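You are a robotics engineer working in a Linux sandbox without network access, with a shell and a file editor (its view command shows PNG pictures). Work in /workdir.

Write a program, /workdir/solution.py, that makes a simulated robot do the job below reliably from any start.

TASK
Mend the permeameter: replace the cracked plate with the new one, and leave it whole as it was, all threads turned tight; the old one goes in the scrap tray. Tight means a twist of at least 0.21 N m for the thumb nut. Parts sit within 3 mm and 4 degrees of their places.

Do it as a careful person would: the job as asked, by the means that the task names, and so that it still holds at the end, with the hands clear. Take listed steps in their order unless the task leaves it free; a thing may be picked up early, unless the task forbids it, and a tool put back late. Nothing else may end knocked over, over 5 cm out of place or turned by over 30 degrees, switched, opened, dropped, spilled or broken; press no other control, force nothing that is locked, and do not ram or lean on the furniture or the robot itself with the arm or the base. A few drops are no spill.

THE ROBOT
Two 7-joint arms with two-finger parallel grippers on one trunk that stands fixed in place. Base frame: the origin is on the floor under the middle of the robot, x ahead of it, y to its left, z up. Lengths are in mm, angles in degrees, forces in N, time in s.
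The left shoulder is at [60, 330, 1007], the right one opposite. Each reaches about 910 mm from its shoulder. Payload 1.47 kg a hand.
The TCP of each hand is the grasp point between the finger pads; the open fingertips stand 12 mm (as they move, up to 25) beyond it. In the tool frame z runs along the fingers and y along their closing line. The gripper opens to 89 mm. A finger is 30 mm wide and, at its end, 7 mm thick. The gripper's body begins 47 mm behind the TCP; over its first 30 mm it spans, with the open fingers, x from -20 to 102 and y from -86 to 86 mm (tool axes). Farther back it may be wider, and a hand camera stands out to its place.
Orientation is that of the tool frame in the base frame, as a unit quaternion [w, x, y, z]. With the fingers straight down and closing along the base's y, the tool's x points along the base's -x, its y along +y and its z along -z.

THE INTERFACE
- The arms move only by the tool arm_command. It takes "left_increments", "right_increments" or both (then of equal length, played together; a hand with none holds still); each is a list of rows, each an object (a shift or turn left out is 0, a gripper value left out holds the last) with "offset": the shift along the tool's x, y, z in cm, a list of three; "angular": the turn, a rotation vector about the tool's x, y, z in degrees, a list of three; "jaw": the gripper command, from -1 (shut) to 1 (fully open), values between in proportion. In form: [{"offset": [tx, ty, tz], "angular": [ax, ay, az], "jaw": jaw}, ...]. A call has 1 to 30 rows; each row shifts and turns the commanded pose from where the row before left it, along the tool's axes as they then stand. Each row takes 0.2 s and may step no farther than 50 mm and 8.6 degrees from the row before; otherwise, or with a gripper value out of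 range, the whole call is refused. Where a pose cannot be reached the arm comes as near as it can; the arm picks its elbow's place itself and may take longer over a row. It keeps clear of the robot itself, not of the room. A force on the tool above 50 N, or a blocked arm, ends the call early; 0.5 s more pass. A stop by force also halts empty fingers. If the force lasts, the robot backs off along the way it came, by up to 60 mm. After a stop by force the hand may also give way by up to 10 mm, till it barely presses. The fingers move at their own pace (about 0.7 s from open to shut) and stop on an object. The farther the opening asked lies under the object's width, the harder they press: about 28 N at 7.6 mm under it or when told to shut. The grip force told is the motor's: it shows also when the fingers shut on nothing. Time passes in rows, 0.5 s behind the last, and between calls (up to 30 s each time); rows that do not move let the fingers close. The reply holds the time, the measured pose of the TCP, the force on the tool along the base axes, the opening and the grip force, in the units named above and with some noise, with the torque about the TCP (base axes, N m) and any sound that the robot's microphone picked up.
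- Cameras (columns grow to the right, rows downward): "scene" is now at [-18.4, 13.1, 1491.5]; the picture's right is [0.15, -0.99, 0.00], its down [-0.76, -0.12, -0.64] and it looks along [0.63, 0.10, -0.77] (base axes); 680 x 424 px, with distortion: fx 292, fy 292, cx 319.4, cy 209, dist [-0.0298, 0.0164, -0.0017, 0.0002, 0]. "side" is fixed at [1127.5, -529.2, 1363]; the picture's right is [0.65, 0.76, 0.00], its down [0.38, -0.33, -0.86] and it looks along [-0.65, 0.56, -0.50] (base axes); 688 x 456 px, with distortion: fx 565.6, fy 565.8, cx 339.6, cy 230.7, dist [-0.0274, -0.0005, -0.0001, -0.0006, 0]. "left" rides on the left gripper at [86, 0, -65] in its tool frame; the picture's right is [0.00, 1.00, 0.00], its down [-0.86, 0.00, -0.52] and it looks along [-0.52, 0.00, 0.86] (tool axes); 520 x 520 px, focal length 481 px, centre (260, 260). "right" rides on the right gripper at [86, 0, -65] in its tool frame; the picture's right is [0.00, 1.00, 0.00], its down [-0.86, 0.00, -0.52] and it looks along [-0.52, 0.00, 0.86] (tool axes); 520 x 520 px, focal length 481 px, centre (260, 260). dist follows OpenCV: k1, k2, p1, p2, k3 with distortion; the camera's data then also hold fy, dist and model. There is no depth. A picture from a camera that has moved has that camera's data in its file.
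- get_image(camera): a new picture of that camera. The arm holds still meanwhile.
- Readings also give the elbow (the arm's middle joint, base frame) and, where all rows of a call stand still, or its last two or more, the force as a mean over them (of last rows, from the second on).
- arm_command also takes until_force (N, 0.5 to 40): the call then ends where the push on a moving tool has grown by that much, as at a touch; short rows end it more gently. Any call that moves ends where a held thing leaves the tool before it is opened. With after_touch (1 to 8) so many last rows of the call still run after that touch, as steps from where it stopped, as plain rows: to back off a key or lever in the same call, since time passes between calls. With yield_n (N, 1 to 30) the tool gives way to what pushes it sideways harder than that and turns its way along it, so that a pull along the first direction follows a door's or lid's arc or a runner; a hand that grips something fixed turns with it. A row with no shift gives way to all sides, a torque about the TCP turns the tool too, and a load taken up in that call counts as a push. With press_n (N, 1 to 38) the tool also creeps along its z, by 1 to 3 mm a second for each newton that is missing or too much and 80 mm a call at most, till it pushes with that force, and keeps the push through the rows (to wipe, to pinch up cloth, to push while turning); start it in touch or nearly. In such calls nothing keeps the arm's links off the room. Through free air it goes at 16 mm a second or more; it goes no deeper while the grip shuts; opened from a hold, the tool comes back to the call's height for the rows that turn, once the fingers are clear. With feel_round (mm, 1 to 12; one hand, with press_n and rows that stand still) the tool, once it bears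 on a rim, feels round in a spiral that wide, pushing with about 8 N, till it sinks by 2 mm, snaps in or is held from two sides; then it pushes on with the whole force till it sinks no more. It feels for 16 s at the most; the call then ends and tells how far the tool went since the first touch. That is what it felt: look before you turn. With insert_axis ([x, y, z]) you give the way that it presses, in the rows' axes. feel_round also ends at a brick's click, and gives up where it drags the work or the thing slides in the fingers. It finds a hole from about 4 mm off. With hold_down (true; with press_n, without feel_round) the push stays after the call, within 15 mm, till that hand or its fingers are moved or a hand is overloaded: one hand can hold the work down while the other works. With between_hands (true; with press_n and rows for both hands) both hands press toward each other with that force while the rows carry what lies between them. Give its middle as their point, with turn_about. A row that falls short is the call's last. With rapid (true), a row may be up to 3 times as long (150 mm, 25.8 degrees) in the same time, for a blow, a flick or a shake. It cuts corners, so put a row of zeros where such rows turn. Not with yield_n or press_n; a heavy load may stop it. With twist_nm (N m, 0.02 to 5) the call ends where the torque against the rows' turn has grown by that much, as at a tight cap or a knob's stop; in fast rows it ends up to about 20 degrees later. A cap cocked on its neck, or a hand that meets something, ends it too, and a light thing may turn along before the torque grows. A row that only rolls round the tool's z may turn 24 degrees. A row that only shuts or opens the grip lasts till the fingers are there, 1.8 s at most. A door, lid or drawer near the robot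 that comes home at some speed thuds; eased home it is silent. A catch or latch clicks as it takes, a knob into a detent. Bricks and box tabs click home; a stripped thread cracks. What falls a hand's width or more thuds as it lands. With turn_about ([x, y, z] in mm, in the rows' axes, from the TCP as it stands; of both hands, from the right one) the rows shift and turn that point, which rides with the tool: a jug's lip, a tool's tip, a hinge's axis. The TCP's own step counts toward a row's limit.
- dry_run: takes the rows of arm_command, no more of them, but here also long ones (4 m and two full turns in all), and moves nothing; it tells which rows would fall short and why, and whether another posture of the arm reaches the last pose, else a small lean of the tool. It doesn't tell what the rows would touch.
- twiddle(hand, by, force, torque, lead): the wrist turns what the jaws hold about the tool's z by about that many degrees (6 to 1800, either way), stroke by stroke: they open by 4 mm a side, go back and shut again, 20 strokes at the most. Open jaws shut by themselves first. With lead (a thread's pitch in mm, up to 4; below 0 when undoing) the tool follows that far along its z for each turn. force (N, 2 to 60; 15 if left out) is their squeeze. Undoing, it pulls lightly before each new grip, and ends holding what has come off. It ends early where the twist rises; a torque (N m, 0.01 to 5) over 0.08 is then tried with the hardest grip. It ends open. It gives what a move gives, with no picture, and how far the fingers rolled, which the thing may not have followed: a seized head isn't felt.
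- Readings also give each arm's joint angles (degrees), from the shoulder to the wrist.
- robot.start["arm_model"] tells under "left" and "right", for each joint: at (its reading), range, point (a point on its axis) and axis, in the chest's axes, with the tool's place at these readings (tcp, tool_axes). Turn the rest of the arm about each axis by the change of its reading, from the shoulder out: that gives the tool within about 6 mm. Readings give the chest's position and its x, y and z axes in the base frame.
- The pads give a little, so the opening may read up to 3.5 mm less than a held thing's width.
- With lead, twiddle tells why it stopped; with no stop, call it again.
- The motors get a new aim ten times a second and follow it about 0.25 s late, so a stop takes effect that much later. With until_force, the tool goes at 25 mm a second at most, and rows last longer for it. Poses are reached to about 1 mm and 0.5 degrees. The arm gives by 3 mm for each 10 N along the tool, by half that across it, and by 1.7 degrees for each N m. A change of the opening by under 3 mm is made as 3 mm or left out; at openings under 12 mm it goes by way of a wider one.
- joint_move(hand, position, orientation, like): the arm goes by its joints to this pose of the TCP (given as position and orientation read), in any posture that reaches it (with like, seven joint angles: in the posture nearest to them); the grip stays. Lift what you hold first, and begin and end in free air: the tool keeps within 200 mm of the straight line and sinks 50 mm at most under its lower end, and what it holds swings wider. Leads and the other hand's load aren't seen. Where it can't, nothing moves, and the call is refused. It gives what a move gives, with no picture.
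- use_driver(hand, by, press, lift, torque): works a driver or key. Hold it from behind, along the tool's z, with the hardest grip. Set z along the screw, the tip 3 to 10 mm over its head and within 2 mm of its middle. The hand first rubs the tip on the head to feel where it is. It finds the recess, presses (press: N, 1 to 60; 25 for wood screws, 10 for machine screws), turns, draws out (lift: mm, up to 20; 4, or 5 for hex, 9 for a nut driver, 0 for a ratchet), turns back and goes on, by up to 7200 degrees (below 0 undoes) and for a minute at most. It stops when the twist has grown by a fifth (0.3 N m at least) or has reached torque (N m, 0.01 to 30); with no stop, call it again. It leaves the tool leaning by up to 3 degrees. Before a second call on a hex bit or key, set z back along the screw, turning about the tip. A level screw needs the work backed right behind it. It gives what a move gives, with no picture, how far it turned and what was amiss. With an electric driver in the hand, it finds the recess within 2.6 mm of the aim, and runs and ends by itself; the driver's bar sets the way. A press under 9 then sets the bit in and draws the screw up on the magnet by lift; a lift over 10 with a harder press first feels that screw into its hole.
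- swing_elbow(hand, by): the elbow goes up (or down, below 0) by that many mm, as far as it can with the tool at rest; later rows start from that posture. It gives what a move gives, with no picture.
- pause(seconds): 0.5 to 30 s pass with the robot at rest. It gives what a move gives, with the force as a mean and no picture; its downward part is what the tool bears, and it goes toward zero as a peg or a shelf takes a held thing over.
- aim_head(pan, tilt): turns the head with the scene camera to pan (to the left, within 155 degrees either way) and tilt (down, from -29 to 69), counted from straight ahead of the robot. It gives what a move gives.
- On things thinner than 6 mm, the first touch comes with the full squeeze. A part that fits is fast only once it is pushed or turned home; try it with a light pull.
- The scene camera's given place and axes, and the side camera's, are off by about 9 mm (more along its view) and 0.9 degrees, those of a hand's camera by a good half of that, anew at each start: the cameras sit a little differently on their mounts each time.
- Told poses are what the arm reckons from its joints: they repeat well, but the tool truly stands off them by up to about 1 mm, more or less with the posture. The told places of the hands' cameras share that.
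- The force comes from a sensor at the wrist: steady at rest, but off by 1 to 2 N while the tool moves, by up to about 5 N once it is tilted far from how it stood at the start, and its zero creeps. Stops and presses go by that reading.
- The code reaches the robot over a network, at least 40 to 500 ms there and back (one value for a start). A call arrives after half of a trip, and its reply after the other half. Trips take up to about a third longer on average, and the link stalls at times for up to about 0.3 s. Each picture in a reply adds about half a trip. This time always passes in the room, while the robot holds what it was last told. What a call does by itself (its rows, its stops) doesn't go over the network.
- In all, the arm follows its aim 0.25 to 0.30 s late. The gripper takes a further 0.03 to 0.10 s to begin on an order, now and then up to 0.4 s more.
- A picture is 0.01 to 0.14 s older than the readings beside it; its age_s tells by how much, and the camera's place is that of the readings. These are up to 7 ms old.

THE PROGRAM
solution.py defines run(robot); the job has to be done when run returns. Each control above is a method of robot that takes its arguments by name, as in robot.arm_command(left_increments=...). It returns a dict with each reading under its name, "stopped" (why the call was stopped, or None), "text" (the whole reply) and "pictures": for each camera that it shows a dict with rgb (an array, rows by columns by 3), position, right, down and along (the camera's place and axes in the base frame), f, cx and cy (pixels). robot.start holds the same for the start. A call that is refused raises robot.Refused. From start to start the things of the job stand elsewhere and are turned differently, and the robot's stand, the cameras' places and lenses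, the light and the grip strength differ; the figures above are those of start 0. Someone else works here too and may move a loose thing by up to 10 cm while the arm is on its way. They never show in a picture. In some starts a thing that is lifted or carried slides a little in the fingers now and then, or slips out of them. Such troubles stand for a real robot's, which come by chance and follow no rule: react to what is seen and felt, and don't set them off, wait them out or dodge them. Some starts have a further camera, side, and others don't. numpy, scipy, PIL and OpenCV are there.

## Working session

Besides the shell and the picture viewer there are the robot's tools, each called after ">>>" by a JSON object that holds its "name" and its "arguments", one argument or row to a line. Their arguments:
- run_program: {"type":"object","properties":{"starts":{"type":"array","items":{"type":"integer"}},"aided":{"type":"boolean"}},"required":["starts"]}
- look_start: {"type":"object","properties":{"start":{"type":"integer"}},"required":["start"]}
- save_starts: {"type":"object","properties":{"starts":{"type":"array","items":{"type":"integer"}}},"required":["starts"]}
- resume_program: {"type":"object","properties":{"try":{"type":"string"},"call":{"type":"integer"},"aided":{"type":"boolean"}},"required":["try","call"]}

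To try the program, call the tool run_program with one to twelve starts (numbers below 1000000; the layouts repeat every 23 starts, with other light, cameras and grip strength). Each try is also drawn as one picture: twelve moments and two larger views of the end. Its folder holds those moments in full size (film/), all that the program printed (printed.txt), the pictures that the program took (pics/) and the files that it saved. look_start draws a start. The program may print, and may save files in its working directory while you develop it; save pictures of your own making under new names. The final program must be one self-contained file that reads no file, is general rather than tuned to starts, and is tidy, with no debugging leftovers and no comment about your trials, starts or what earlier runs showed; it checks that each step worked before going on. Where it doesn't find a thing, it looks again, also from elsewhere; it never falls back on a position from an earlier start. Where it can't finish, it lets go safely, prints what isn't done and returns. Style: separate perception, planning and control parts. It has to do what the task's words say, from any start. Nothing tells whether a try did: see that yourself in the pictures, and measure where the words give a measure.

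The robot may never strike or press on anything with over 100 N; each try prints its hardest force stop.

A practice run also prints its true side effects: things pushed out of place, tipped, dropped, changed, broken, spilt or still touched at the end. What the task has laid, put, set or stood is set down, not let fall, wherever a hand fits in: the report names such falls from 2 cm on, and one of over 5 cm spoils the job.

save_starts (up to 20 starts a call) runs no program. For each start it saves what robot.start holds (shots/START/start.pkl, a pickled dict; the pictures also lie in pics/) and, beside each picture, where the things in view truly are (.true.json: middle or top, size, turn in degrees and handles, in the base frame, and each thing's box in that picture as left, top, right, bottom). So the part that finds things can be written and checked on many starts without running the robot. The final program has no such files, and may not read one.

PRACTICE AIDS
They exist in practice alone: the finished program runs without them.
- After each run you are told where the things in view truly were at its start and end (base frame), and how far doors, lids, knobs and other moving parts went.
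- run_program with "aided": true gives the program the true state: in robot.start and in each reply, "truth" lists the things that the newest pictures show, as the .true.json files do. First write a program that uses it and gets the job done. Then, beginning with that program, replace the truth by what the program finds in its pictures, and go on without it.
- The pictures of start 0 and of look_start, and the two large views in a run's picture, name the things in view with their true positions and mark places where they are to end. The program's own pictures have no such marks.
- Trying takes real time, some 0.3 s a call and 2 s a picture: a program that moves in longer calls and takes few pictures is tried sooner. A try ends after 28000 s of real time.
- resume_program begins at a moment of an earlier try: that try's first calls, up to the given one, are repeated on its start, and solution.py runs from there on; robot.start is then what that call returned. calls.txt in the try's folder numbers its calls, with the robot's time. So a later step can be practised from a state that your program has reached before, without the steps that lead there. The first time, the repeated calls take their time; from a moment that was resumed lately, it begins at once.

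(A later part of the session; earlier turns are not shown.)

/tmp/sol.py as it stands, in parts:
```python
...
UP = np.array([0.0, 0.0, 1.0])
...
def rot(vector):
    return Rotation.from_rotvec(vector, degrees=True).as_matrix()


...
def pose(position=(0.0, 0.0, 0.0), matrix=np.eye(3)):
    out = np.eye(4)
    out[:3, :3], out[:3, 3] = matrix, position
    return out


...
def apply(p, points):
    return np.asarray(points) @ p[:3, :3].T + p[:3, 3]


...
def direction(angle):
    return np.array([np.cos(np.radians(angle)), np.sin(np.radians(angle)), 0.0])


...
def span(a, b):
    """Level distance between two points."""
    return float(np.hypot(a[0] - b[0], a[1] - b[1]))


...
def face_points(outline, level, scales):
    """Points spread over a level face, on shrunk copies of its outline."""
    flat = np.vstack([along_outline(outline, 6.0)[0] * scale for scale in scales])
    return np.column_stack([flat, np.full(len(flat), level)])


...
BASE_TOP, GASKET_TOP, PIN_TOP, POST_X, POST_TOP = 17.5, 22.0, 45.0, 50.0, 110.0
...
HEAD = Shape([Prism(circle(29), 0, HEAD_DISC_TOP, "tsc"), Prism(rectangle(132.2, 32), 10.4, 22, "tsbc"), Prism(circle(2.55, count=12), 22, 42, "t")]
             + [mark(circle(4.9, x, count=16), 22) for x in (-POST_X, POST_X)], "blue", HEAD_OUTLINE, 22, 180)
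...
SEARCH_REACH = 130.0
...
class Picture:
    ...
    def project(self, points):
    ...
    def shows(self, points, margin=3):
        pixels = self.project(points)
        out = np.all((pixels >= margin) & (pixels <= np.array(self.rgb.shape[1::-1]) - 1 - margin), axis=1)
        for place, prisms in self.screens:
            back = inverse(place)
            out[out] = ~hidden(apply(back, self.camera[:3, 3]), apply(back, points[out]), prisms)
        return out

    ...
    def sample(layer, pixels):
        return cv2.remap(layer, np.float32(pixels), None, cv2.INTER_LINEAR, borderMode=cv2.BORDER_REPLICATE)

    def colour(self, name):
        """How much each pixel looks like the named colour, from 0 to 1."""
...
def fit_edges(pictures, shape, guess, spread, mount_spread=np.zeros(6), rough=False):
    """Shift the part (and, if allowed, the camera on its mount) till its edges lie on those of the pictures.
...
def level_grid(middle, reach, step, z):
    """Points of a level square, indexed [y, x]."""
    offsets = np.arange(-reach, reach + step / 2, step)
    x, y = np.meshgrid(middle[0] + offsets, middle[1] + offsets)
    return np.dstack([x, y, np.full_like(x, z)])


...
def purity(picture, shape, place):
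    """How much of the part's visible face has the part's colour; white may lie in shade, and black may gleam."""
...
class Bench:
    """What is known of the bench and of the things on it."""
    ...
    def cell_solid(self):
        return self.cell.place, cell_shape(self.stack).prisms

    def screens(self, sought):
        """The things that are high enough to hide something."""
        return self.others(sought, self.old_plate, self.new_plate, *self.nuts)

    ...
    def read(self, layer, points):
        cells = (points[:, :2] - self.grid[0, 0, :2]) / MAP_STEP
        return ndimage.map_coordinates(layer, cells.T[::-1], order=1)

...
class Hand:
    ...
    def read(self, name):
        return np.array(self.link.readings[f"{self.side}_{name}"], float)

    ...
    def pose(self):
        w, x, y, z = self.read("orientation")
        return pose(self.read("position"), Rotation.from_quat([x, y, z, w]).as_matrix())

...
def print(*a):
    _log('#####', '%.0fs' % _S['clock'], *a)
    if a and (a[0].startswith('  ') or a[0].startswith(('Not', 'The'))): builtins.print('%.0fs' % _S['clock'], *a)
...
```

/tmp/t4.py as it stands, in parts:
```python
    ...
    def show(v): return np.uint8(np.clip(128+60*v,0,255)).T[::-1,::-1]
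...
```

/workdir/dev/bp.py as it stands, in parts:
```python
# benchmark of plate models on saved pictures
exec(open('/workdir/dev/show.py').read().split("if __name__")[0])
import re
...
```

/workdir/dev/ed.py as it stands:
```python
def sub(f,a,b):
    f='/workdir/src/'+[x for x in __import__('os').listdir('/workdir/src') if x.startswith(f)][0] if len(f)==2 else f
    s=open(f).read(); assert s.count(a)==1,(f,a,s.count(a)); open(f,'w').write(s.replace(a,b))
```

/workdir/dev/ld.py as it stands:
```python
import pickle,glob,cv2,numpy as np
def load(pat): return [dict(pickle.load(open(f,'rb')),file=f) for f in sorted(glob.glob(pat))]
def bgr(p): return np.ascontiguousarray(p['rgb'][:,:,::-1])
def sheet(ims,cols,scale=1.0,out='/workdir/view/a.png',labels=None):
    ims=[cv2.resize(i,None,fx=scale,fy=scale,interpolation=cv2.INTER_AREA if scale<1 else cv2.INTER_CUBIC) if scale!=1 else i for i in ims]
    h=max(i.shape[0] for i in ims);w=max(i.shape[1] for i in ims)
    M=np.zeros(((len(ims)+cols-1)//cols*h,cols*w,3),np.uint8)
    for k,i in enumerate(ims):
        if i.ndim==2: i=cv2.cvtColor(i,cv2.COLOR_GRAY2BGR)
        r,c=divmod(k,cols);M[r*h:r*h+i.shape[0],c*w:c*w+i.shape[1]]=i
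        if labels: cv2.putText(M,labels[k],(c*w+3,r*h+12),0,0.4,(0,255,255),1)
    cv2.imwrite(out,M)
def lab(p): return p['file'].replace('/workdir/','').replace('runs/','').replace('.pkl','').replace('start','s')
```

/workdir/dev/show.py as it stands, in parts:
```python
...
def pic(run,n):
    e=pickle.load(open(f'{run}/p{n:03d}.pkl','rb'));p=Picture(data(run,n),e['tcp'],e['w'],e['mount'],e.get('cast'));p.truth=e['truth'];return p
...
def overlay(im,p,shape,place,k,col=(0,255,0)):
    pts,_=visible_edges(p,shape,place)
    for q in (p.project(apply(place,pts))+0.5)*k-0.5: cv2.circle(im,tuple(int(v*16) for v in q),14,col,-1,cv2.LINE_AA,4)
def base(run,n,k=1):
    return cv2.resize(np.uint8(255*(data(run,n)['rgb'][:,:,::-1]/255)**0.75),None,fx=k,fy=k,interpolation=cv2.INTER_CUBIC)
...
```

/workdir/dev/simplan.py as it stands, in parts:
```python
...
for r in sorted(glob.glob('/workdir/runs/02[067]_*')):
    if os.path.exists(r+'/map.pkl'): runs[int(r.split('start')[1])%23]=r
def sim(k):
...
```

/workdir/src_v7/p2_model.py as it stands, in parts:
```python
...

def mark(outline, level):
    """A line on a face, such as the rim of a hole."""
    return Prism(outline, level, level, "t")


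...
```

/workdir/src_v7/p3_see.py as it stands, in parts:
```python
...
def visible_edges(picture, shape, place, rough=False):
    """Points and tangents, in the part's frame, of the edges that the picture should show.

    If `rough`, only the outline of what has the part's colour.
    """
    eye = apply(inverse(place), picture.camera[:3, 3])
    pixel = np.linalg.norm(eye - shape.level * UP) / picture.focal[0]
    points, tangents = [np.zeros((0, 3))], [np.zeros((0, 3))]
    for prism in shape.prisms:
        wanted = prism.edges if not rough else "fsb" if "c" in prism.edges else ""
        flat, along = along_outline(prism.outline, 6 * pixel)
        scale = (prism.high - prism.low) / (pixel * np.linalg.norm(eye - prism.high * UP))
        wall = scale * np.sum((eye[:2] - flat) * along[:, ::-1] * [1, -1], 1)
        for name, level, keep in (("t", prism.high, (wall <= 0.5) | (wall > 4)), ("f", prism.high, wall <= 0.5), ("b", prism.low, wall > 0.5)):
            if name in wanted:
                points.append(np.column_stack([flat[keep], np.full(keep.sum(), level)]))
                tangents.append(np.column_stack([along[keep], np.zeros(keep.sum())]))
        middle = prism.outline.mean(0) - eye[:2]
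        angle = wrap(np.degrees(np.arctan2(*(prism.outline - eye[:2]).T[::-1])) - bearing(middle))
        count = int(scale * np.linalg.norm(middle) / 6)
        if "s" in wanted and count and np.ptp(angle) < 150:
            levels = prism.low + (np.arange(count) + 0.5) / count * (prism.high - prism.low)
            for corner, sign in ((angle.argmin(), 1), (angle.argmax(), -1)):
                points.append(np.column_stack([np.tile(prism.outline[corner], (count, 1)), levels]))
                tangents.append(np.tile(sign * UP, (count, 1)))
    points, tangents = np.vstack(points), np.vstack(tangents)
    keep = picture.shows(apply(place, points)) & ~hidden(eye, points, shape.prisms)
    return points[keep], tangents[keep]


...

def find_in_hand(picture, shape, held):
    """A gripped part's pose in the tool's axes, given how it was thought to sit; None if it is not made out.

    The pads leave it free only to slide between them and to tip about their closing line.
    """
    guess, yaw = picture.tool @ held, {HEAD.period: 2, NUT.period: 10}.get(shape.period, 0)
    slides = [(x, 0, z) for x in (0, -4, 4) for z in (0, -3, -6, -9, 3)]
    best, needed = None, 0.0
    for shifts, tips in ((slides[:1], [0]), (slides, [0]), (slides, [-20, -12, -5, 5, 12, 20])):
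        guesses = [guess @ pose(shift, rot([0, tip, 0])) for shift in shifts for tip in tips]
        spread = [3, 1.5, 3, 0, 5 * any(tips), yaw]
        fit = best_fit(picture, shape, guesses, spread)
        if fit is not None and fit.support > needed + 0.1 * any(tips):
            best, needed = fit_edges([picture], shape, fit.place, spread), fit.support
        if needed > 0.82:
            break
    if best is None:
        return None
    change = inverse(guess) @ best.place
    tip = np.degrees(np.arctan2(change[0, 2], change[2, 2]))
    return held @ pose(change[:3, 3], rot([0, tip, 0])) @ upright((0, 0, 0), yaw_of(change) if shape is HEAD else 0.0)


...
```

View /workdir/runs/029_start122/film.png

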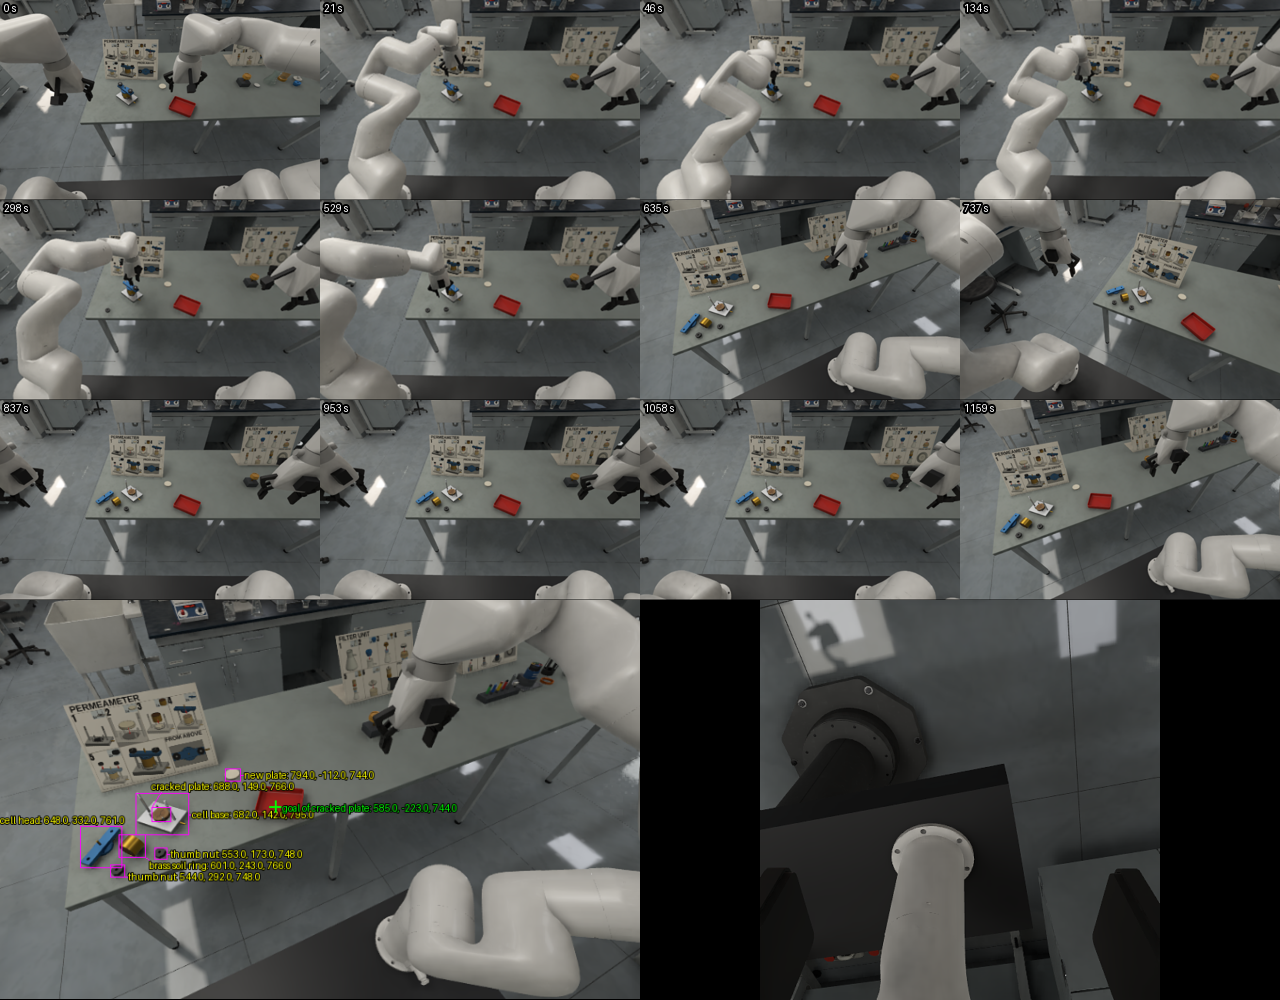

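```bash
cd /workdir && cat dev/show.py && python dev/show.py 029_start122 129 132 135 138 144 147; cat dev/e18.py; ls dev; grep -l slipped runs/*/log.txt | wc -l; grep -H "#####.*slipped" runs/0{19,2}*/log.txt | cut -c1-120
```

```text
# show.py RUNDIR n n n ...  : pictures with the fits drawn in
import sys,json,pickle
exec(open('/workdir/dev/lib.py').read())
def data(run,n):
    calls=[int(l.split()[0]) for l in open(f'{run}/calls.txt') if 'get_image' in l]
    f=sorted((g for g in glob.glob(f'{run}/pics/*.png') if '/000_' not in g),key=lambda g:int(os.path.basename(g).split('_')[0]))[calls.index(n)];d=json.load(open(f[:-4]+'.json'));d['rgb']=cv2.imread(f)[:,:,::-1].copy();return d
def pic(run,n):
    e=pickle.load(open(f'{run}/p{n:03d}.pkl','rb'));p=Picture(data(run,n),e['tcp'],e['w'],e['mount'],e.get('cast'));p.truth=e['truth'];return p
def fits(run):
    f=open(f'{run}/fits.pkl','rb');out=[]
    while True:
        try: out.append(pickle.load(f))
        except EOFError: return out
def overlay(im,p,shape,place,k,col=(0,255,0)):
    pts,_=visible_edges(p,shape,place)
    for q in (p.project(apply(place,pts))+0.5)*k-0.5: cv2.circle(im,tuple(int(v*16) for v in q),14,col,-1,cv2.LINE_AA,4)
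def base(run,n,k=1):
    return cv2.resize(np.uint8(255*(data(run,n)['rgb'][:,:,::-1]/255)**0.75),None,fx=k,fy=k,interpolation=cv2.INTER_CUBIC)
if __name__=='__main__':
    ims=[];labs=[]
    for a in sys.argv[1:]:
        if not a.isdigit(): run='/workdir/runs/'+a;F=fits(run);continue
        n=int(a);im=base(run,n);p=pic(run,n)
        for name,m,screens,place,prisms,args in F:
            if m==n and place is not None:
                p.screens=[(pl,[Prism(*q) for q in ps]) for pl,ps in screens]
                overlay(im,p,Shape([Prism(*q) for q in prisms],'',None,20),place,1,{'find_cell':(0,255,255),'find_in_hand':(255,0,255)}.get(name,(0,255,0)))
        ims.append(im);labs.append(f'{run[-12:]} #{n}')
    sheet(ims,min(len(ims),3),labels=labs)

# drop experiment: let each part fall somewhere on its way from the cell, and record how it lands
import random
_rng = None
def _follow_drop(hand, goal):
    global _rng
    if _rng is None: _rng = random.Random(int(abs(hand.link.robot.start['left_joint angles'][0] * 1000 + hand.bench.cell.place[0, 3] * 10)))
    part = hand.load
    tools = hand.bench.plan_carry(hand.side, hand.roll, part, hand.held, hand.aim, goal)
    rows = rows_through([hand.aim, *tools], 15.0)
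    far = {id(NUT): 12, id(HEAD): 14}.get(id(part.shape), 9)
    k = _rng.randint(2, far)
    rows = rows[:k + 3]
    rows[max(k - 2, 0)]['jaw'] = float(2 * (part.width + 5) / WIDE_OPEN - 1)
    hand.load = None; start = hand.aim
    hand.play(rows); hand.jaws(part.opening); hand.play([{}] * 5); hand.rise()
    name = _NAMES[id(part.shape)]
    job = _S['job']; hand.hover(hand.bench.plan_cell(hand.side, part, hand.bench.cell.place[:3, 3])); hand.look()
    mid = apply(start @ hand.held, [0, 0, 0])
    for tool in [view_pose(hand.side, mid * [1, 1, 0] + 780 * UP, 740, *o) for o in ((320, 180), (380, 120), (380, 240))]:
        if tool is not None: hand.hover(tool); hand.look()
    ts = [t for t in _S['truth'] if t['name'] == name]
    back = inverse(hand.bench.cell.place)
    builtins.print('DROP', name, 'row', k, [(np.round(apply(back, t['centre'])).astype(int).tolist(), t.get('tilt', 0)) for t in ts if not (part.shape is NUT and abs(t['centre'][2] - 841) < 1)])
    raise _Dropped()
class _Dropped(Exception): pass
def _job_run(robot):
    job = _S['job'] = Job(robot); job.attempt(job.survey); b = job.bench
    Hand.carry = _follow_drop
    for part in (*b.nuts, b.head, b.ring, b.old_plate):
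        try: job.take_off(part)
        except _Dropped: pass
        except Mishap as m: builtins.print('MISHAP', m); break
        near = [t for t in _S['truth'] if t['name'] == _NAMES[id(part.shape)] and t['centre'][2] > 775 and abs(t['centre'][2] - 841) > 1 and span(t['centre'], b.cell.place[:3, 3]) < 75]
        if near: break
_run = _job_run
base.py
bp.py
c1.py
e1.py
e10.py
e11.py
e12.py
e13.py
e14.py
e15.py
e16.py
e17.py
e18.py
e2.py
e3.py
e4.py
e5.py
e6.py
e7.py
e8.py
e9.py
ed.py
gap.py
layouts.py
ld.py
lg.sh
lib.py
nuts.py
ny.py
show.py
simplan.py
simsum.py
tr.py
wrap.py
15
runs/019_start14/log.txt:##### 557s   the soil ring slipped out of the fingers
runs/019_start15/log.txt:##### 874s   the head slipped out of the fingers
runs/019_start16/log.txt:##### 585s   the cracked plate slipped out of the fingers
runs/019_start22/log.txt:##### 271s   the thumb nut slipped out of the fingers
runs/024_start7/log.txt:##### 1916s   the head slipped out of the fingers
runs/025_start17/log.txt:##### 3552s   the thumb nut slipped out of the fingers
runs/026_start28/log.txt:##### 1163s   the thumb nut slipped out of the fingers
runs/027_start59/log.txt:##### 550s   the soil ring slipped out of the fingers
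runs/029_start118/log.txt:##### 520s   the thumb nut slipped out of the fingers
runs/029_start120/log.txt:##### 547s   the head slipped out of the fingers
runs/029_start122/log.txt:##### 583s   the soil ring slipped out of the fingers
```

View /workdir/view/a.png

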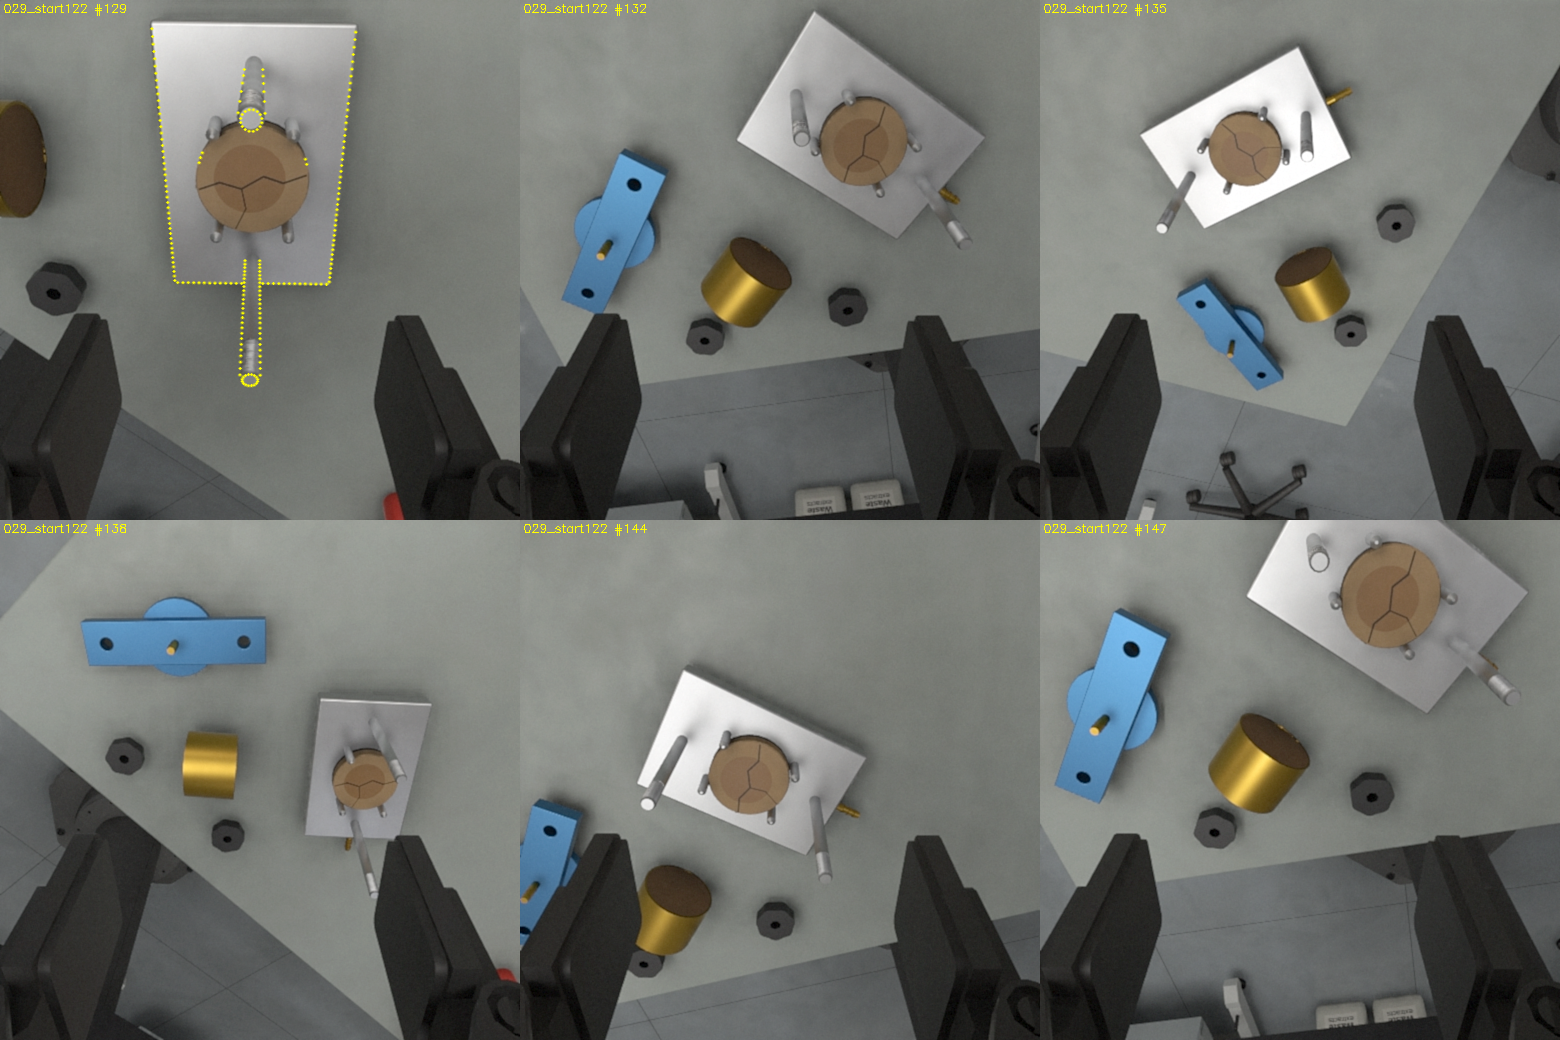

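```bash
cd /workdir && ls runs | grep ^028; grep -H DROP runs/028*/printed.txt | cut -c6-140; cat dev/lib.py; cat dev/ed.py; for r in 019_start14 019_start15 019_start16 019_start22 024_start7 025_start17 026_start28 027_start59 029_start118 029_start120; do echo == $r; grep -B4 "#####.*slipped" runs/$r/log.txt | grep -v idle | cut -c1-210 | tail -4; done
```

```text
028_start0
028_start1
028_start10
028_start11
028_start2
028_start3
028_start4
028_start5
028_start6
028_start7
028_start8
028_start9
028_start0/printed.txt:DROP thumb nut row 2 [([51, -1, 110], 0)]
028_start1/printed.txt:DROP thumb nut row 5 [([182, -94, 16], 90)]
028_start1/printed.txt:DROP thumb nut row 6 [([182, -94, 16], 90), ([-29, 43, 27], 0)]
028_start1/printed.txt:DROP cell head row 3 [([1, 0, 93], 0)]
028_start10/printed.txt:DROP thumb nut row 7 [([88, 17, 9], 0)]
028_start10/printed.txt:DROP thumb nut row 6 [([87, 17, 9], 0), ([504, -531, -724], 90)]
028_start10/printed.txt:DROP cell head row 5 [([18, -72, 30], 22)]
028_start10/printed.txt:DROP brass soil ring row 5 [([2, -45, 43], 32)]
028_start11/printed.txt:DROP thumb nut row 7 [([228, -217, 16], 90)]
028_start11/printed.txt:DROP thumb nut row 9 [([227, -218, 16], 90), ([-23, -305, 9], 0)]
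028_start11/printed.txt:DROP cell head row 11 [([1, -61, 33], 35)]
028_start11/printed.txt:DROP brass soil ring row 4 [([-12, -54, 38], 41)]
028_start2/printed.txt:DROP thumb nut row 11 [([108, -16, 8], 0)]
028_start2/printed.txt:DROP thumb nut row 2 []
028_start2/printed.txt:DROP cell head row 7 []
028_start2/printed.txt:DROP brass soil ring row 4 []
028_start2/printed.txt:DROP cracked plate row 4 []
028_start3/printed.txt:DROP thumb nut row 7 [([555, -150, -731], 0)]
028_start3/printed.txt:DROP thumb nut row 9 []
028_start3/printed.txt:DROP cell head row 12 []
028_start3/printed.txt:DROP brass soil ring row 6 []
028_start4/printed.txt:DROP thumb nut row 10 [([242, 176, -731], 0)]
028_start4/printed.txt:DROP thumb nut row 7 [([243, 176, -731], 0), ([-27, 36, 34], 90)]
028_start4/printed.txt:DROP cell head row 13 [([5, 86, 22], 0)]
028_start4/printed.txt:DROP brass soil ring row 4 [([2, 49, 42], 39)]
028_start5/printed.txt:DROP thumb nut row 2 [([51, 0, 109], 0)]
028_start6/printed.txt:DROP thumb nut row 7 [([151, 156, 16], 90)]
028_start6/printed.txt:DROP thumb nut row 12 [([151, 156, 16], 90), ([-97, -202, 9], 0)]
028_start6/printed.txt:DROP cell head row 10 [([2, 166, 16], 129)]
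028_start6/printed.txt:DROP brass soil ring row 8 [([-39, 124, 21], 180)]
028_start6/printed.txt:DROP cracked plate row 6 [([-7, 80, 5], 0)]
028_start7/printed.txt:DROP thumb nut row 7 [([71, 91, 9], 0)]
028_start7/printed.txt:DROP thumb nut row 10 [([72, 91, 9], 0), ([-81, 39, 13], 40)]
028_start7/printed.txt:DROP cell head row 4 [([-17, 115, 22], 0)]
028_start7/printed.txt:DROP brass soil ring row 9 [([29, 82, 27], 90)]
028_start7/printed.txt:DROP cracked plate row 9 [([-17, 56, 18], 30)]
028_start8/printed.txt:DROP thumb nut row 8 [([21, 77, 16], 90)]
028_start8/printed.txt:DROP thumb nut row 10 [([20, 76, 16], 90), ([-8, -63, 9], 0)]
028_start8/printed.txt:DROP cell head row 10 [([30, -68, 31], 25)]
028_start8/printed.txt:DROP brass soil ring row 2 [([-1, -1, 52], 0)]
028_start9/printed.txt:DROP thumb nut row 3 [([49, 0, 109], 0)]
import sys,os;sys.path[:0]=['/workdir/dev']
from ld import *
for f in sorted(glob.glob('/workdir/src/p[1-9]_*.py')): exec(compile(open(f).read(),f,'exec'))
np.set_printoptions(suppress=True,linewidth=200,precision=2)
def T(p,name): return [t for t in p['truth'] if t['name']==name]
def draw(pic,scale=2):
    im=cv2.resize(np.ascontiguousarray(np.uint8(np.clip(pic.rgb*1.3,0,255))[:,:,::-1]),None,fx=scale,fy=scale,interpolation=cv2.INTER_CUBIC)
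    if hasattr(pic,'dbg'):
        for p,n,o,w in zip(*pic.dbg[:4]):
            c=(0,255,0) if w>0 and abs(o)<1.5 else (0,0,255)
            q=(p+0.5)*scale-0.5
            cv2.circle(im,tuple(int(v*16) for v in q),int(16*0.6*scale),c,-1,cv2.LINE_AA,4)
    return im
def groups(pics):
    G={}
    for p in pics:
        px,n,o,w,pts,world=p.dbg
        mm=np.linalg.norm(world-p.camera[:3,3],axis=1)/p.focal[0]
        for t,oo,ww in zip(p.tags,o*mm,w*(abs(o)<2.5)): G.setdefault(t,[]).append((oo,ww))
    return G
def regress(acc,pic,shape,place,pre=''):
    pts,tan=visible_edges(pic,shape,place)
    if not len(pts): return
    px=pic.project(apply(place,pts));n=(pic.project(apply(place,pts+0.1*tan))-px)[:,::-1]*[1,-1];n/=np.linalg.norm(n,axis=1,keepdims=True)
    o,w=edge_offsets(pic,px,n,2.0)
    out=np.cross(tan,UP)
    for i,t in enumerate(pic.tags):
        if t.endswith('s'):
            d=pts[i,:2]-shape.prisms[int(t[:-1])].outline.mean(0);out[i]=np.r_[d/np.linalg.norm(d),0]
    a=np.sum((pic.project(apply(place,pts+out))-px)*n,1);b=np.sum((pic.project(apply(place,pts+UP))-px)*n,1)
    for i,t in enumerate(pic.tags):
        k=pre+t
        if len(shape.prisms[int(t[:-1])].outline)==4 and not t.endswith('s'): k+='x' if abs(out[i,0])>.5 else 'y'
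        acc.setdefault(k,[]).append((a[i],b[i],o[i],w[i]))
def report(acc):
    for k,v in sorted(acc.items()):
        v=np.array(v);x=np.zeros(2)
        for it in range(8):
            w=v[:,3]/(1+((v[:,2]-v[:,:2]@x)/0.8)**2);A=v[:,:2]
            x=np.linalg.solve(A.T@(w[:,None]*A)+1e-1*np.eye(2),A.T@(w*v[:,2]))
        r=v[:,2]-v[:,:2]@x
        print('%-10s n %5d  grow %.2f  up %.2f   med|r| %.2f px  w %.2f'%(k,len(v),*x,np.median(abs(r)),v[:,3].mean()))
def seen(shape,others):
    return Shape(list(shape.prisms),shape.colour,shape.face,shape.level,shape.period)
def P(d,mount=np.eye(4)):
    if d.get('cam')=='scene': return Picture(d)
    return Picture(d,d['tool'][:3,3] if 'tool' in d else d['tcp'],d['w'],mount)
def mute(ps,z): return [Prism(p.outline,p.low+z,p.high+z,'') for p in ps]
def sub(f,a,b):
    f='/workdir/src/'+[x for x in __import__('os').listdir('/workdir/src') if x.startswith(f)][0] if len(f)==2 else f
    s=open(f).read(); assert s.count(a)==1,(f,a,s.count(a)); open(f,'w').write(s.replace(a,b))
== 019_start14
123 553s l jaw  p[626.6 207.6 811.2] F[0.9 0.1 0.2] Mz 0.00 w 54.0 g 28 J7 66  [jaws<shut_on<grasp<take_out]
124 556s l 12rows {'until_force': 10.0} p[627.6 206.8 834.5] F[-2.2  2.3  5.9] Mz -0.01 w 46.4 g 6 J7 66  [feel<take_out<take_off]
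126 557s l jaw  p[627.3 207.5 835.3] F[ 0.8  0.5 -0.1] Mz -0.01 w 66.9 g 0 J7 66  [jaws<let_go<look<check_hold]
##### 557s   the soil ring slipped out of the fingers
== 019_start15
      find_in_hand #314: cell head at [584.1 407.6 751.7] yaw -131.4 tilt 0.1 sup 0.93/235 pur 0.99  ERR [0.1 0.6] z -0.3 yaw 0.6 held [-0.7  0.1 37.5] change [-0.7  0.1 -0.2]
315 873s l 30rows  p[590.3 280.7 811.4] F[ 0.2 -0.1 -0.2] Mz 0.02 w 17.2 g 0 J7 74 stopped in row 14 (left hand): the held thing left the tool; the commanded pose is now the measured one [follow<carry<insert<pu
316 874s l jaw  p[590.3 280.7 811.4] F[ 0.2  0.  -0.2] Mz 0.02 w 45.2 g 0 J7 74  [jaws<let_go<follow<carry]
##### 874s   the head slipped out of the fingers
== 019_start16
      find_in_hand #141: cracked plate at [655.2 127.  792. ] yaw 109.5 tilt 0.0 sup 0.83/130 pur 0.77  ERR [-0.8  0. ] z -0.0 held [ 0.4  0.1 22.3] change [ 0.4  0.1 -0.8]
142 584s l 17rows  p[552.8  63.3 794.6] F[-0.1  0.3 -0.1] Mz 0.00 w 54.0 g 0 J7 -70  [follow<carry<park<scrap]
143 585s l jaw  p[552.8  63.3 794.6] F[-0.5  0.2  0.1] Mz 0.00 w 66.8 g 0 J7 -70  [jaws<let_go<follow<carry]
##### 585s   the cracked plate slipped out of the fingers
== 019_start22
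62 269s l 30rows  p[678.8 294.  811.8] F[-0.3  0.3 -0.1] Mz 0.00 w 31.9 g 11 J7 11  [follow<carry<park<take_off]
63 270s l 5rows  p[679.3 296.4 812. ] F[-0.2 -0.2  0. ] Mz 0.00 w 16.0 g 0 J7 6 stopped in row 1 (left hand): the held thing left the tool; the commanded pose is now the measured one [follow<carry<park<take_off
64 271s l jaw  p[679.3 296.5 812. ] F[-0.3 -0.1  0.1] Mz 0.00 w 44.0 g 0 J7 6  [jaws<let_go<follow<carry]
##### 271s   the thumb nut slipped out of the fingers
== 024_start7
817 1914s l 2rows  p[722.  185.  909.3] F[-0.6 -0.6 -2.8] Mz -0.01 w 32.1 g 28 J7 45  [follow<move<hover<over_seat]
818 1915s l jaw  p[722.4 185.  909.9] F[-0.5 -0.7 -0.8] Mz 0.00 w 43.5 g 0 J7 45  [jaws<over_seat<on]
819 1916s l jaw  p[722.3 185.  909.7] F[-0.3 -0.6 -0.7] Mz 0.00 w 43.5 g 0 J7 45  [jaws<let_go<jaws<over_seat]
##### 1916s   the head slipped out of the fingers
== 025_start17
      find_in_hand #1000: thumb nut at [654.2 129.  860.8] yaw -18.2 tilt 2.6 sup 0.32/71 pur 1.00  ERR [-0.8 -2. ] z 2.8 ttilt 4 held [ 1.5 -0.9 26.7] change [ 1.5 -0.9 -1.6]
1001 3551s l 30rows  p[621.2 142.2 885.6] F[0.8 1.1 0.7] Mz -0.04 w 15.5 g 0 J7 111 heard: thud | stopped in row 13 (left hand): the held thing left the tool; the commanded pose is now the measured one N[-129] 
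1002 3552s l jaw  p[621.3 142.2 885.6] F[0.8 1.  0.7] Mz -0.04 w 43.7 g 0 J7 111  N[-129] [jaws<let_go<follow<carry]
##### 3552s   the thumb nut slipped out of the fingers
== 026_start28
      find_in_hand #403: thumb nut at [711.6 392.3 751.5] yaw -174.7 tilt 0.3 sup 0.45/84 pur 1.00  ERR [-0.4 -0.7] z -0.5 held [-1.2  0.  27.6] change [-1.2  0.  -0.7]
404 1162s l 30rows  p[675.2 337.9 801.6] F[0.5 1.1 0. ] Mz 0.02 w 15.5 g 0 J7 12 stopped in row 9 (left hand): the held thing left the tool; the commanded pose is now the measured one N[-16] [follow<carry<inser
405 1163s l jaw  p[675.5 337.6 802. ] F[0.5 1.  0.3] Mz 0.01 w 43.6 g 0 J7 12  N[-16] [jaws<let_go<follow<carry]
##### 1163s   the thumb nut slipped out of the fingers
== 027_start59
      find_in_hand #120: brass soil ring at [664.4 160.4 794.5] yaw 78.9 tilt 0.0 sup 0.94/293 pur 1.00  ERR [ 0.4 -0.6] z 1.5 held [-0.1  0.2 38. ] change [-0.1  0.2 -0.6]
121 549s l 30rows  p[641.1 177.2 881.5] F[0.6 0.8 0.3] Mz 0.00 w 38.4 g 0 J 2,30,16,-52 stopped in row 10 (left hand): the held thing left the tool; the commanded pose is now the measured one [follow<carry<park
122 550s l jaw  p[641.2 177.1 881. ] F[0.5 0.7 0.5] Mz 0.00 w 66.4 g 0 J 2,30,16,-52  [jaws<let_go<follow<carry]
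##### 550s   the soil ring slipped out of the fingers
== 029_start118
      find_in_hand #95: thumb nut at [588.3 184.7 858.4] yaw -9.9 tilt 0.3 sup 0.44/77 pur 1.00 held [-0.2 -0.4 27.8] change [-0.2 -0.4 -0.5]
96 518s l 30rows  p[752.6 380.  801.5] F[ 0.   0.1 -0.1] Mz 0.00 w 31.2 g 0 J -3,57,-3,-1  [follow<carry<park<take_off]
97 520s l jaw  p[753.  379.7 801.7] F[0.2 0.2 0.4] Mz -0.01 w 43.6 g 0 J -3,57,-3,-1  [jaws<let_go<follow<carry]
##### 520s   the thumb nut slipped out of the fingers
== 029_start120
108 541s l jaw  p[719.  185.4 847.7] F[0.1 0.  1.2] Mz 0.00 w 32.0 g 28 J 15,48,-5,58  [jaws<shut_on<grasp<take_out]
109 545s l 19rows {'until_force': 10.0} p[719.1 185.  886.1] F[ 0.2  0.1 -0.2] Mz 0.00 w 16.8 g 0 J 15,47,-5,58 stopped in row 19 (left hand): the held thing left the tool; the commanded pose is now the measure
111 547s l jaw  p[719.1 185.  886.1] F[ 0.1  0.  -0.1] Mz -0.01 w 44.9 g 0 J 15,47,-5,58  [jaws<let_go<look<check_hold]
##### 547s   the head slipped out of the fingers
```

```bash
cd /workdir && grep -n "get_image" runs/028_start11/log.txt | tail -22 | cut -c1-120; python - <<'E'
import pickle,glob
f=sorted(glob.glob('/workdir/runs/028_start11/p*.pkl'))[-1];e=pickle.load(open(f,'rb'))
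for t in e['truth']: print(t)
E
cat dev/ld.py
```

```text
83:63 get_image left  [look<park<take_off<run]
86:66 get_image left  [look<park<take_off<run]
89:69 get_image left  [look<park<take_off<run]
92:72 get_image left  [look<park<take_off<run]
96:76 get_image left  [look<over_seat<inspect<take_out]
118:96 get_image left  [look<check_hold<take_out<take_off]
126:103 get_image left  [look<park<take_off<run]
129:106 get_image left  [look<park<take_off<run]
132:109 get_image left  [look<park<take_off<run]
135:112 get_image left  [look<park<take_off<run]
139:116 get_image left  [look<over_seat<inspect<take_out]
146:121 get_image left  [look<check_hold<take_out<take_off]
154:128 get_image left  [look<park<take_off<run]
157:131 get_image left  [look<park<take_off<run]
160:134 get_image left  [look<park<take_off<run]
163:137 get_image left  [look<park<take_off<run]
167:141 get_image left  [look<over_seat<inspect<take_out]
174:146 get_image left  [look<check_hold<take_out<take_off]
182:153 get_image left  [look<park<take_off<run]
185:156 get_image left  [look<park<take_off<run]
188:159 get_image left  [look<park<take_off<run]
191:162 get_image left  [look<park<take_off<run]
{'name': 'cell base', 'centre': [677.0, 69.0, 795.0], 'size': [155.0, 90.0, 109.0], 'yaw': -26.0, 'tilt': 0, 'foot_top_z': [740.0, 849.0]}
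{'name': 'new plate', 'centre': [572.0, -55.0, 744.0], 'size': [54.0, 54.0, 9.0], 'yaw': 87.0, 'tilt': 0, 'foot_top_z': [740.0, 749.0]}
{'name': 'brass soil ring', 'centre': [702.0, 117.0, 777.0], 'size': [54.0, 54.0, 40.0], 'yaw': -12.0, 'tilt': 41, 'foot_top_z': [740.0, 814.0]}
{'name': 'cell head', 'centre': [702.0, 158.0, 761.0], 'size': [132.0, 58.0, 42.0], 'yaw': -21.0, 'tilt': 0, 'foot_top_z': [740.0, 782.0]}
{'name': 'thumb nut', 'centre': [559.0, 369.0, 755.0], 'size': [32.0, 32.0, 16.0], 'yaw': -51.0, 'tilt': 90, 'foot_top_z': [734.0, 776.0]}
{'name': 'thumb nut', 'centre': [822.0, 338.0, 748.0], 'size': [32.0, 32.0, 16.0], 'yaw': 50.0, 'tilt': 0, 'foot_top_z': [740.0, 756.0]}
{'name': 'cracked plate', 'centre': [668.0, 74.0, 766.0], 'size': [54.0, 54.0, 9.0], 'yaw': -26.0, 'tilt': 0, 'foot_top_z': [762.0, 771.0]}
{'name': 'scrap', 'top': [725.0, -136.0, 744.0], 'size': [144.0, 109.0], 'yaw': -75.0}
{'name': 'cell leaflet', 'centre': [962.0, -52.0, 873.0], 'size': [420.0, 193.0, 265.0], 'yaw': -81.0, 'tilt': 0, 'foot_top_z': [740.0, 1005.0]}
{'name': 'scrap tray', 'centre': [725.0, -136.0, 754.0], 'size': [150.0, 115.0, 28.0], 'yaw': -75.0, 'tilt': 0, 'foot_top_z': [740.0, 768.0]}
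import pickle,glob,cv2,numpy as np
def load(pat): return [dict(pickle.load(open(f,'rb')),file=f) for f in sorted(glob.glob(pat))]
def bgr(p): return np.ascontiguousarray(p['rgb'][:,:,::-1])
def sheet(ims,cols,scale=1.0,out='/workdir/view/a.png',labels=None):
    ims=[cv2.resize(i,None,fx=scale,fy=scale,interpolation=cv2.INTER_AREA if scale<1 else cv2.INTER_CUBIC) if scale!=1 else i for i in ims]
    h=max(i.shape[0] for i in ims);w=max(i.shape[1] for i in ims)
    M=np.zeros(((len(ims)+cols-1)//cols*h,cols*w,3),np.uint8)
    for k,i in enumerate(ims):
        if i.ndim==2: i=cv2.cvtColor(i,cv2.COLOR_GRAY2BGR)
        r,c=divmod(k,cols);M[r*h:r*h+i.shape[0],c*w:c*w+i.shape[1]]=i
        if labels: cv2.putText(M,labels[k],(c*w+3,r*h+12),0,0.4,(0,255,255),1)
    cv2.imwrite(out,M)
def lab(p): return p['file'].replace('/workdir/','').replace('runs/','').replace('.pkl','').replace('start','s')
```

```bash
cd /workdir && cat > dev/f1.py <<'E'
exec(open('/workdir/dev/show.py').read().split("if __name__")[0])
import time
def cases():
    out=[]
    for run in sorted(glob.glob('/workdir/runs/028_*')):
        L=open(run+'/log.txt').read().split('\n')
        drops=[l.split('row')[0][5:].strip() for l in open(run+'/printed.txt') if l.startswith('DROP')]
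        groups=[];prev=None
        for l in L:
            if 'get_image' in l:
                if 'look<park' in l:
                    if not prev: groups.append([])
                    groups[-1].append(int(l.split()[0]));prev=True
                else: prev=False
        for k,(name,g) in enumerate(zip(drops,groups)): out.append((run,k,name,g[1:]))
    return out
def setup(run,k,name,ns):
    pics=[pic(run,n) for n in ns];b=Bench()
    grid,room,head,cell,loose=pickle.load(open(run+'/map.pkl','rb'));b.cell.place=cell;b.level=cell[2,3]
    b.new_plate.place,b.tray.place=loose
    order=[*b.nuts,b.head,b.ring,b.old_plate];part=order[k]
    for p in order[:k+1]: b.stack.remove(p)
    for p in pics: p.screens+=b.screens(part)+[b.cell_solid()]
    return pics,b,part
if __name__=='__main__':
    ims=[];labs=[]
    for run,k,name,ns in cases():
        if sys.argv[1:] and str(k) not in sys.argv[1]: continue
        pics,b,part=setup(run,k,name,ns)
        if len(pics)<2: continue
        t0=time.time();place=find_fallen(pics,part.shape,b.cell.place[:3,3]);dt=time.time()-t0
        ts=[t for t in pics[-1].truth if t['name']==name and span(t['centre'],b.cell.place[:3,3])<150 and abs(t['centre'][2]-841)>1]
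        s='NONE'
        if place is not None:
            c=apply(place,middle_of(part.shape) if part.shape is not HEAD else 21*UP);f=fit_edges(pics,part.shape,place,np.zeros(6))
            s='tilt %3.0f sup %.2f/%d pur %s'%(np.degrees(np.arccos(place[2,2])),f.support,f.edges,np.round([purity(p,part.shape,place) for p in pics],2))
            if ts: t=min(ts,key=lambda t:span(t['centre'],c));s+=' err %s'%np.round(c-t['centre']-[0,0,b.level-740],1)
        print(run[-7:],k,name,ns,'%.1fs'%dt,s,'| truth tilts',[t['tilt'] for t in ts],flush=True)
        if ts and any(t['tilt'] for t in ts) or (place is not None and not ts):
            for n,p in zip(ns,pics):
                im=base(run,n,2)
                if place is not None: overlay(im,p,part.shape,place,2)
                q=np.clip(np.int32(2*p.project(np.array([t['centre'] if place is not None and ts else ts[0]['centre'] if ts else c]))[0]),130,910)
                ims.append(im[q[1]-130:q[1]+130,q[0]-130:q[0]+130]);labs.append(f'{run[-7:]} #{n}')
    sheet(ims,6,labels=labs)
E
python - <<'E'
exec(open('/workdir/dev/ed.py').read())
sub('p3','''        for name, level, keep in (("t", prism.high, (wall <= 0.5) | (wall > 4)), ("f", prism.high, wall <= 0.5), ("b", prism.low, wall > 0.5)):
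''','''        far, near = (wall > 0.5) != (eye[2] > prism.high), (wall > 0.5) != (eye[2] < prism.low)
        for name, level, keep in (("t", prism.high, far | (wall > 4)), ("f", prism.high, far), ("b", prism.low, near)):
''')
sub('p3','''def find_in_hand(''','''def lumps(pictures, shape, middle, count=3):
    """The likeliest middles of a thing of the part's colour near a point of the bench, where the pictures agree."""
    step, radius = 4.0, np.linalg.norm(shape.face, axis=1).min()
    layers = [level_grid(middle, SEARCH_REACH, step, middle[2] + z) for z in np.arange(0, POST_TOP + 15, step)]
    grid, hull = np.vstack(layers), 1.0
    for picture in pictures:
        seen = picture.shows(grid.reshape(-1, 3)).reshape(grid.shape[:2])
        hull = hull * np.where(seen, picture.sample(picture.colour(shape.colour), picture.project(grid)), 0.3)
    grid = np.stack(layers)
    hull = ndimage.gaussian_filter(hull.reshape(grid.shape[:3]), 0.5 * radius / step, mode="constant")
    for _ in range(count):
        cell = np.unravel_index(hull.argmax(), hull.shape)
        if hull[cell] > 0.12:
            yield grid[cell]
        hull[np.linalg.norm(grid - grid[cell], axis=3) < 2 * radius] = 0


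def find_fallen(pictures, shape, middle):
    """The pose of a part that lies or leans anyhow near a point of the bench; None if it is not seen."""
    rims = np.vstack([face_points(prism.outline, level, [0.9]) for prism in shape.prisms if "c" in prism.edges for level in (prism.low, prism.high)])
    turns = [rot(tilt * direction(heading)) @ rot(spin * UP) for tilt in range(0, 91, 30) for heading in range(0, 360 if tilt else 1, 30)
             for spin in (range(0, 180, 20) if shape is HEAD else [0])]

    def colour_at(place):
        return sum(picture.sample(picture.colour(shape.colour), picture.project(apply(place, rims))[None]).mean() for picture in pictures)

    for point in lumps(pictures, shape, middle):
        guesses = sorted((pose(point, turn) @ pose(-middle_of(shape)) for turn in turns), key=colour_at)[-12:]
        fits = [fit_edges(pictures, shape, guess, [8, 8, 8, 20, 20, 20 * bool(shape.period)], rough=True) for guess in guesses]
        fit = max(fits, key=lambda f: f.support)
        if fit.edges >= 50 and fit.support > 0.62 and colour_at(fit.place) > 0.5 * len(pictures):
            return fit.place
    return None


def find_in_hand(''')
sub('p2','''def mark(outline''','''def middle_of(shape):
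    return UP * (shape.level if shape is not HEAD else 32) / 2


def mark(outline''')
E
timeout 570 python dev/f1.py 234
```

```text
_start1 2 cell head [130, 133, 136] 6.5s NONE | truth tilts [0]
start10 2 cell head [133, 136, 139] 6.3s NONE | truth tilts [22]
start10 3 brass soil ring [158, 161, 164] 2.9s tilt  32 sup 0.84/254 pur [1. 1. 1.] err [ 0.6 -0.2 -0.4] | truth tilts [32]
start11 2 cell head [131, 134, 137] 3.4s tilt  34 sup 0.95/409 pur [0.91 0.83 1.  ] err [-0.  -0.4  0.1] | truth tilts [35]
start11 3 brass soil ring [156, 159, 162] 3.0s tilt  41 sup 0.93/265 pur [1.   0.85 1.  ] err [ 0.4 -0.4 -0. ] | truth tilts [41]
_start2 2 cell head [125, 128, 131] 2.0s NONE | truth tilts []
_start2 3 brass soil ring [150, 153, 156] 3.2s tilt   1 sup 0.90/259 pur [1. 1. 1.] | truth tilts []
_start2 4 cracked plate [179, 182, 185] 2.2s tilt  28 sup 0.60/96 pur [1. 1. 1.] | truth tilts []
_start3 2 cell head [118, 121, 124] 4.2s NONE | truth tilts []
_start3 3 brass soil ring [143, 146, 149] 2.8s tilt   6 sup 0.91/258 pur [1. 1. 1.] | truth tilts []
_start4 2 cell head [125, 128, 131] 5.2s NONE | truth tilts [0]
_start4 3 brass soil ring [150, 153, 156] 2.4s tilt  39 sup 0.93/273 pur [1.   0.99 1.  ] err [-0.1 -0.6 -0.7] | truth tilts [39]
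_start6 2 cell head [125, 128, 131] 1.9s NONE | truth tilts []
_start6 3 brass soil ring [150, 153, 156] 2.5s tilt   1 sup 0.97/220 pur [1. 1. 1.] err [ 0.6 -1.1 -0.1] | truth tilts [180]
_start6 4 cracked plate [179, 182, 185] 2.2s tilt   9 sup 0.70/96 pur [1. 1. 1.] err [-44.3  31.6  36. ] | truth tilts [0]
_start7 2 cell head [134, 137, 140] 5.3s NONE | truth tilts [0]
_start7 3 brass soil ring [159, 162, 165] 2.7s tilt  90 sup 0.91/138 pur [0. 0. 0.] err [ 0.3  0.3 -0. ] | truth tilts [90]
_start7 4 cracked plate [188, 191, 194] 2.8s tilt  29 sup 0.98/122 pur [1.   0.99 1.  ] err [ 0.1 -0.4 -0.5] | truth tilts [30]
_start8 2 cell head [122, 125, 128] 5.7s NONE | truth tilts [25]
_start8 3 brass soil ring [147, 150, 153] 2.7s tilt   1 sup 0.85/252 pur [1. 1. 1.] err [ 0.3  0.2 -0.9] | truth tilts [0]
```

```bash
cd /workdir && cat > /tmp/t.py <<'E'
exec(open('/workdir/dev/f1.py').read().split("if __name__")[0])
ims=[]
for run,k,name,ns in cases():
    if k!=2: continue
    pics,b,part=setup(run,k,name,ns);shape=part.shape
    ts=[t for t in pics[-1].truth if t['name']==name]
    print(run[-7:],[(t['centre'],t['tilt']) for t in ts],b.cell.place[:3,3],[np.round(p) for p in lumps(pics,shape,b.cell.place[:3,3])])
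    ims+=[base(run,n) for n in ns[:2]]
sheet(ims,6,0.5)
E
python /tmp/t.py
```

```text
Traceback (most recent call last):
  File "/tmp/t.py", line 1, in <module>
    exec(open('/workdir/dev/f1.py').read().split("if __name__")[0])
    ~~~~^^^^^^^^^^^^^^^^^^^^^^^^^^^^^^^^^^^^^^^^^^^^^^^^^^^^^^^^^^^
  File "<string>", line 1
    exec(open('/workdir/dev/show.py').read().split("
                                                   ^
SyntaxError: unterminated string literal (detected at line 1)
```

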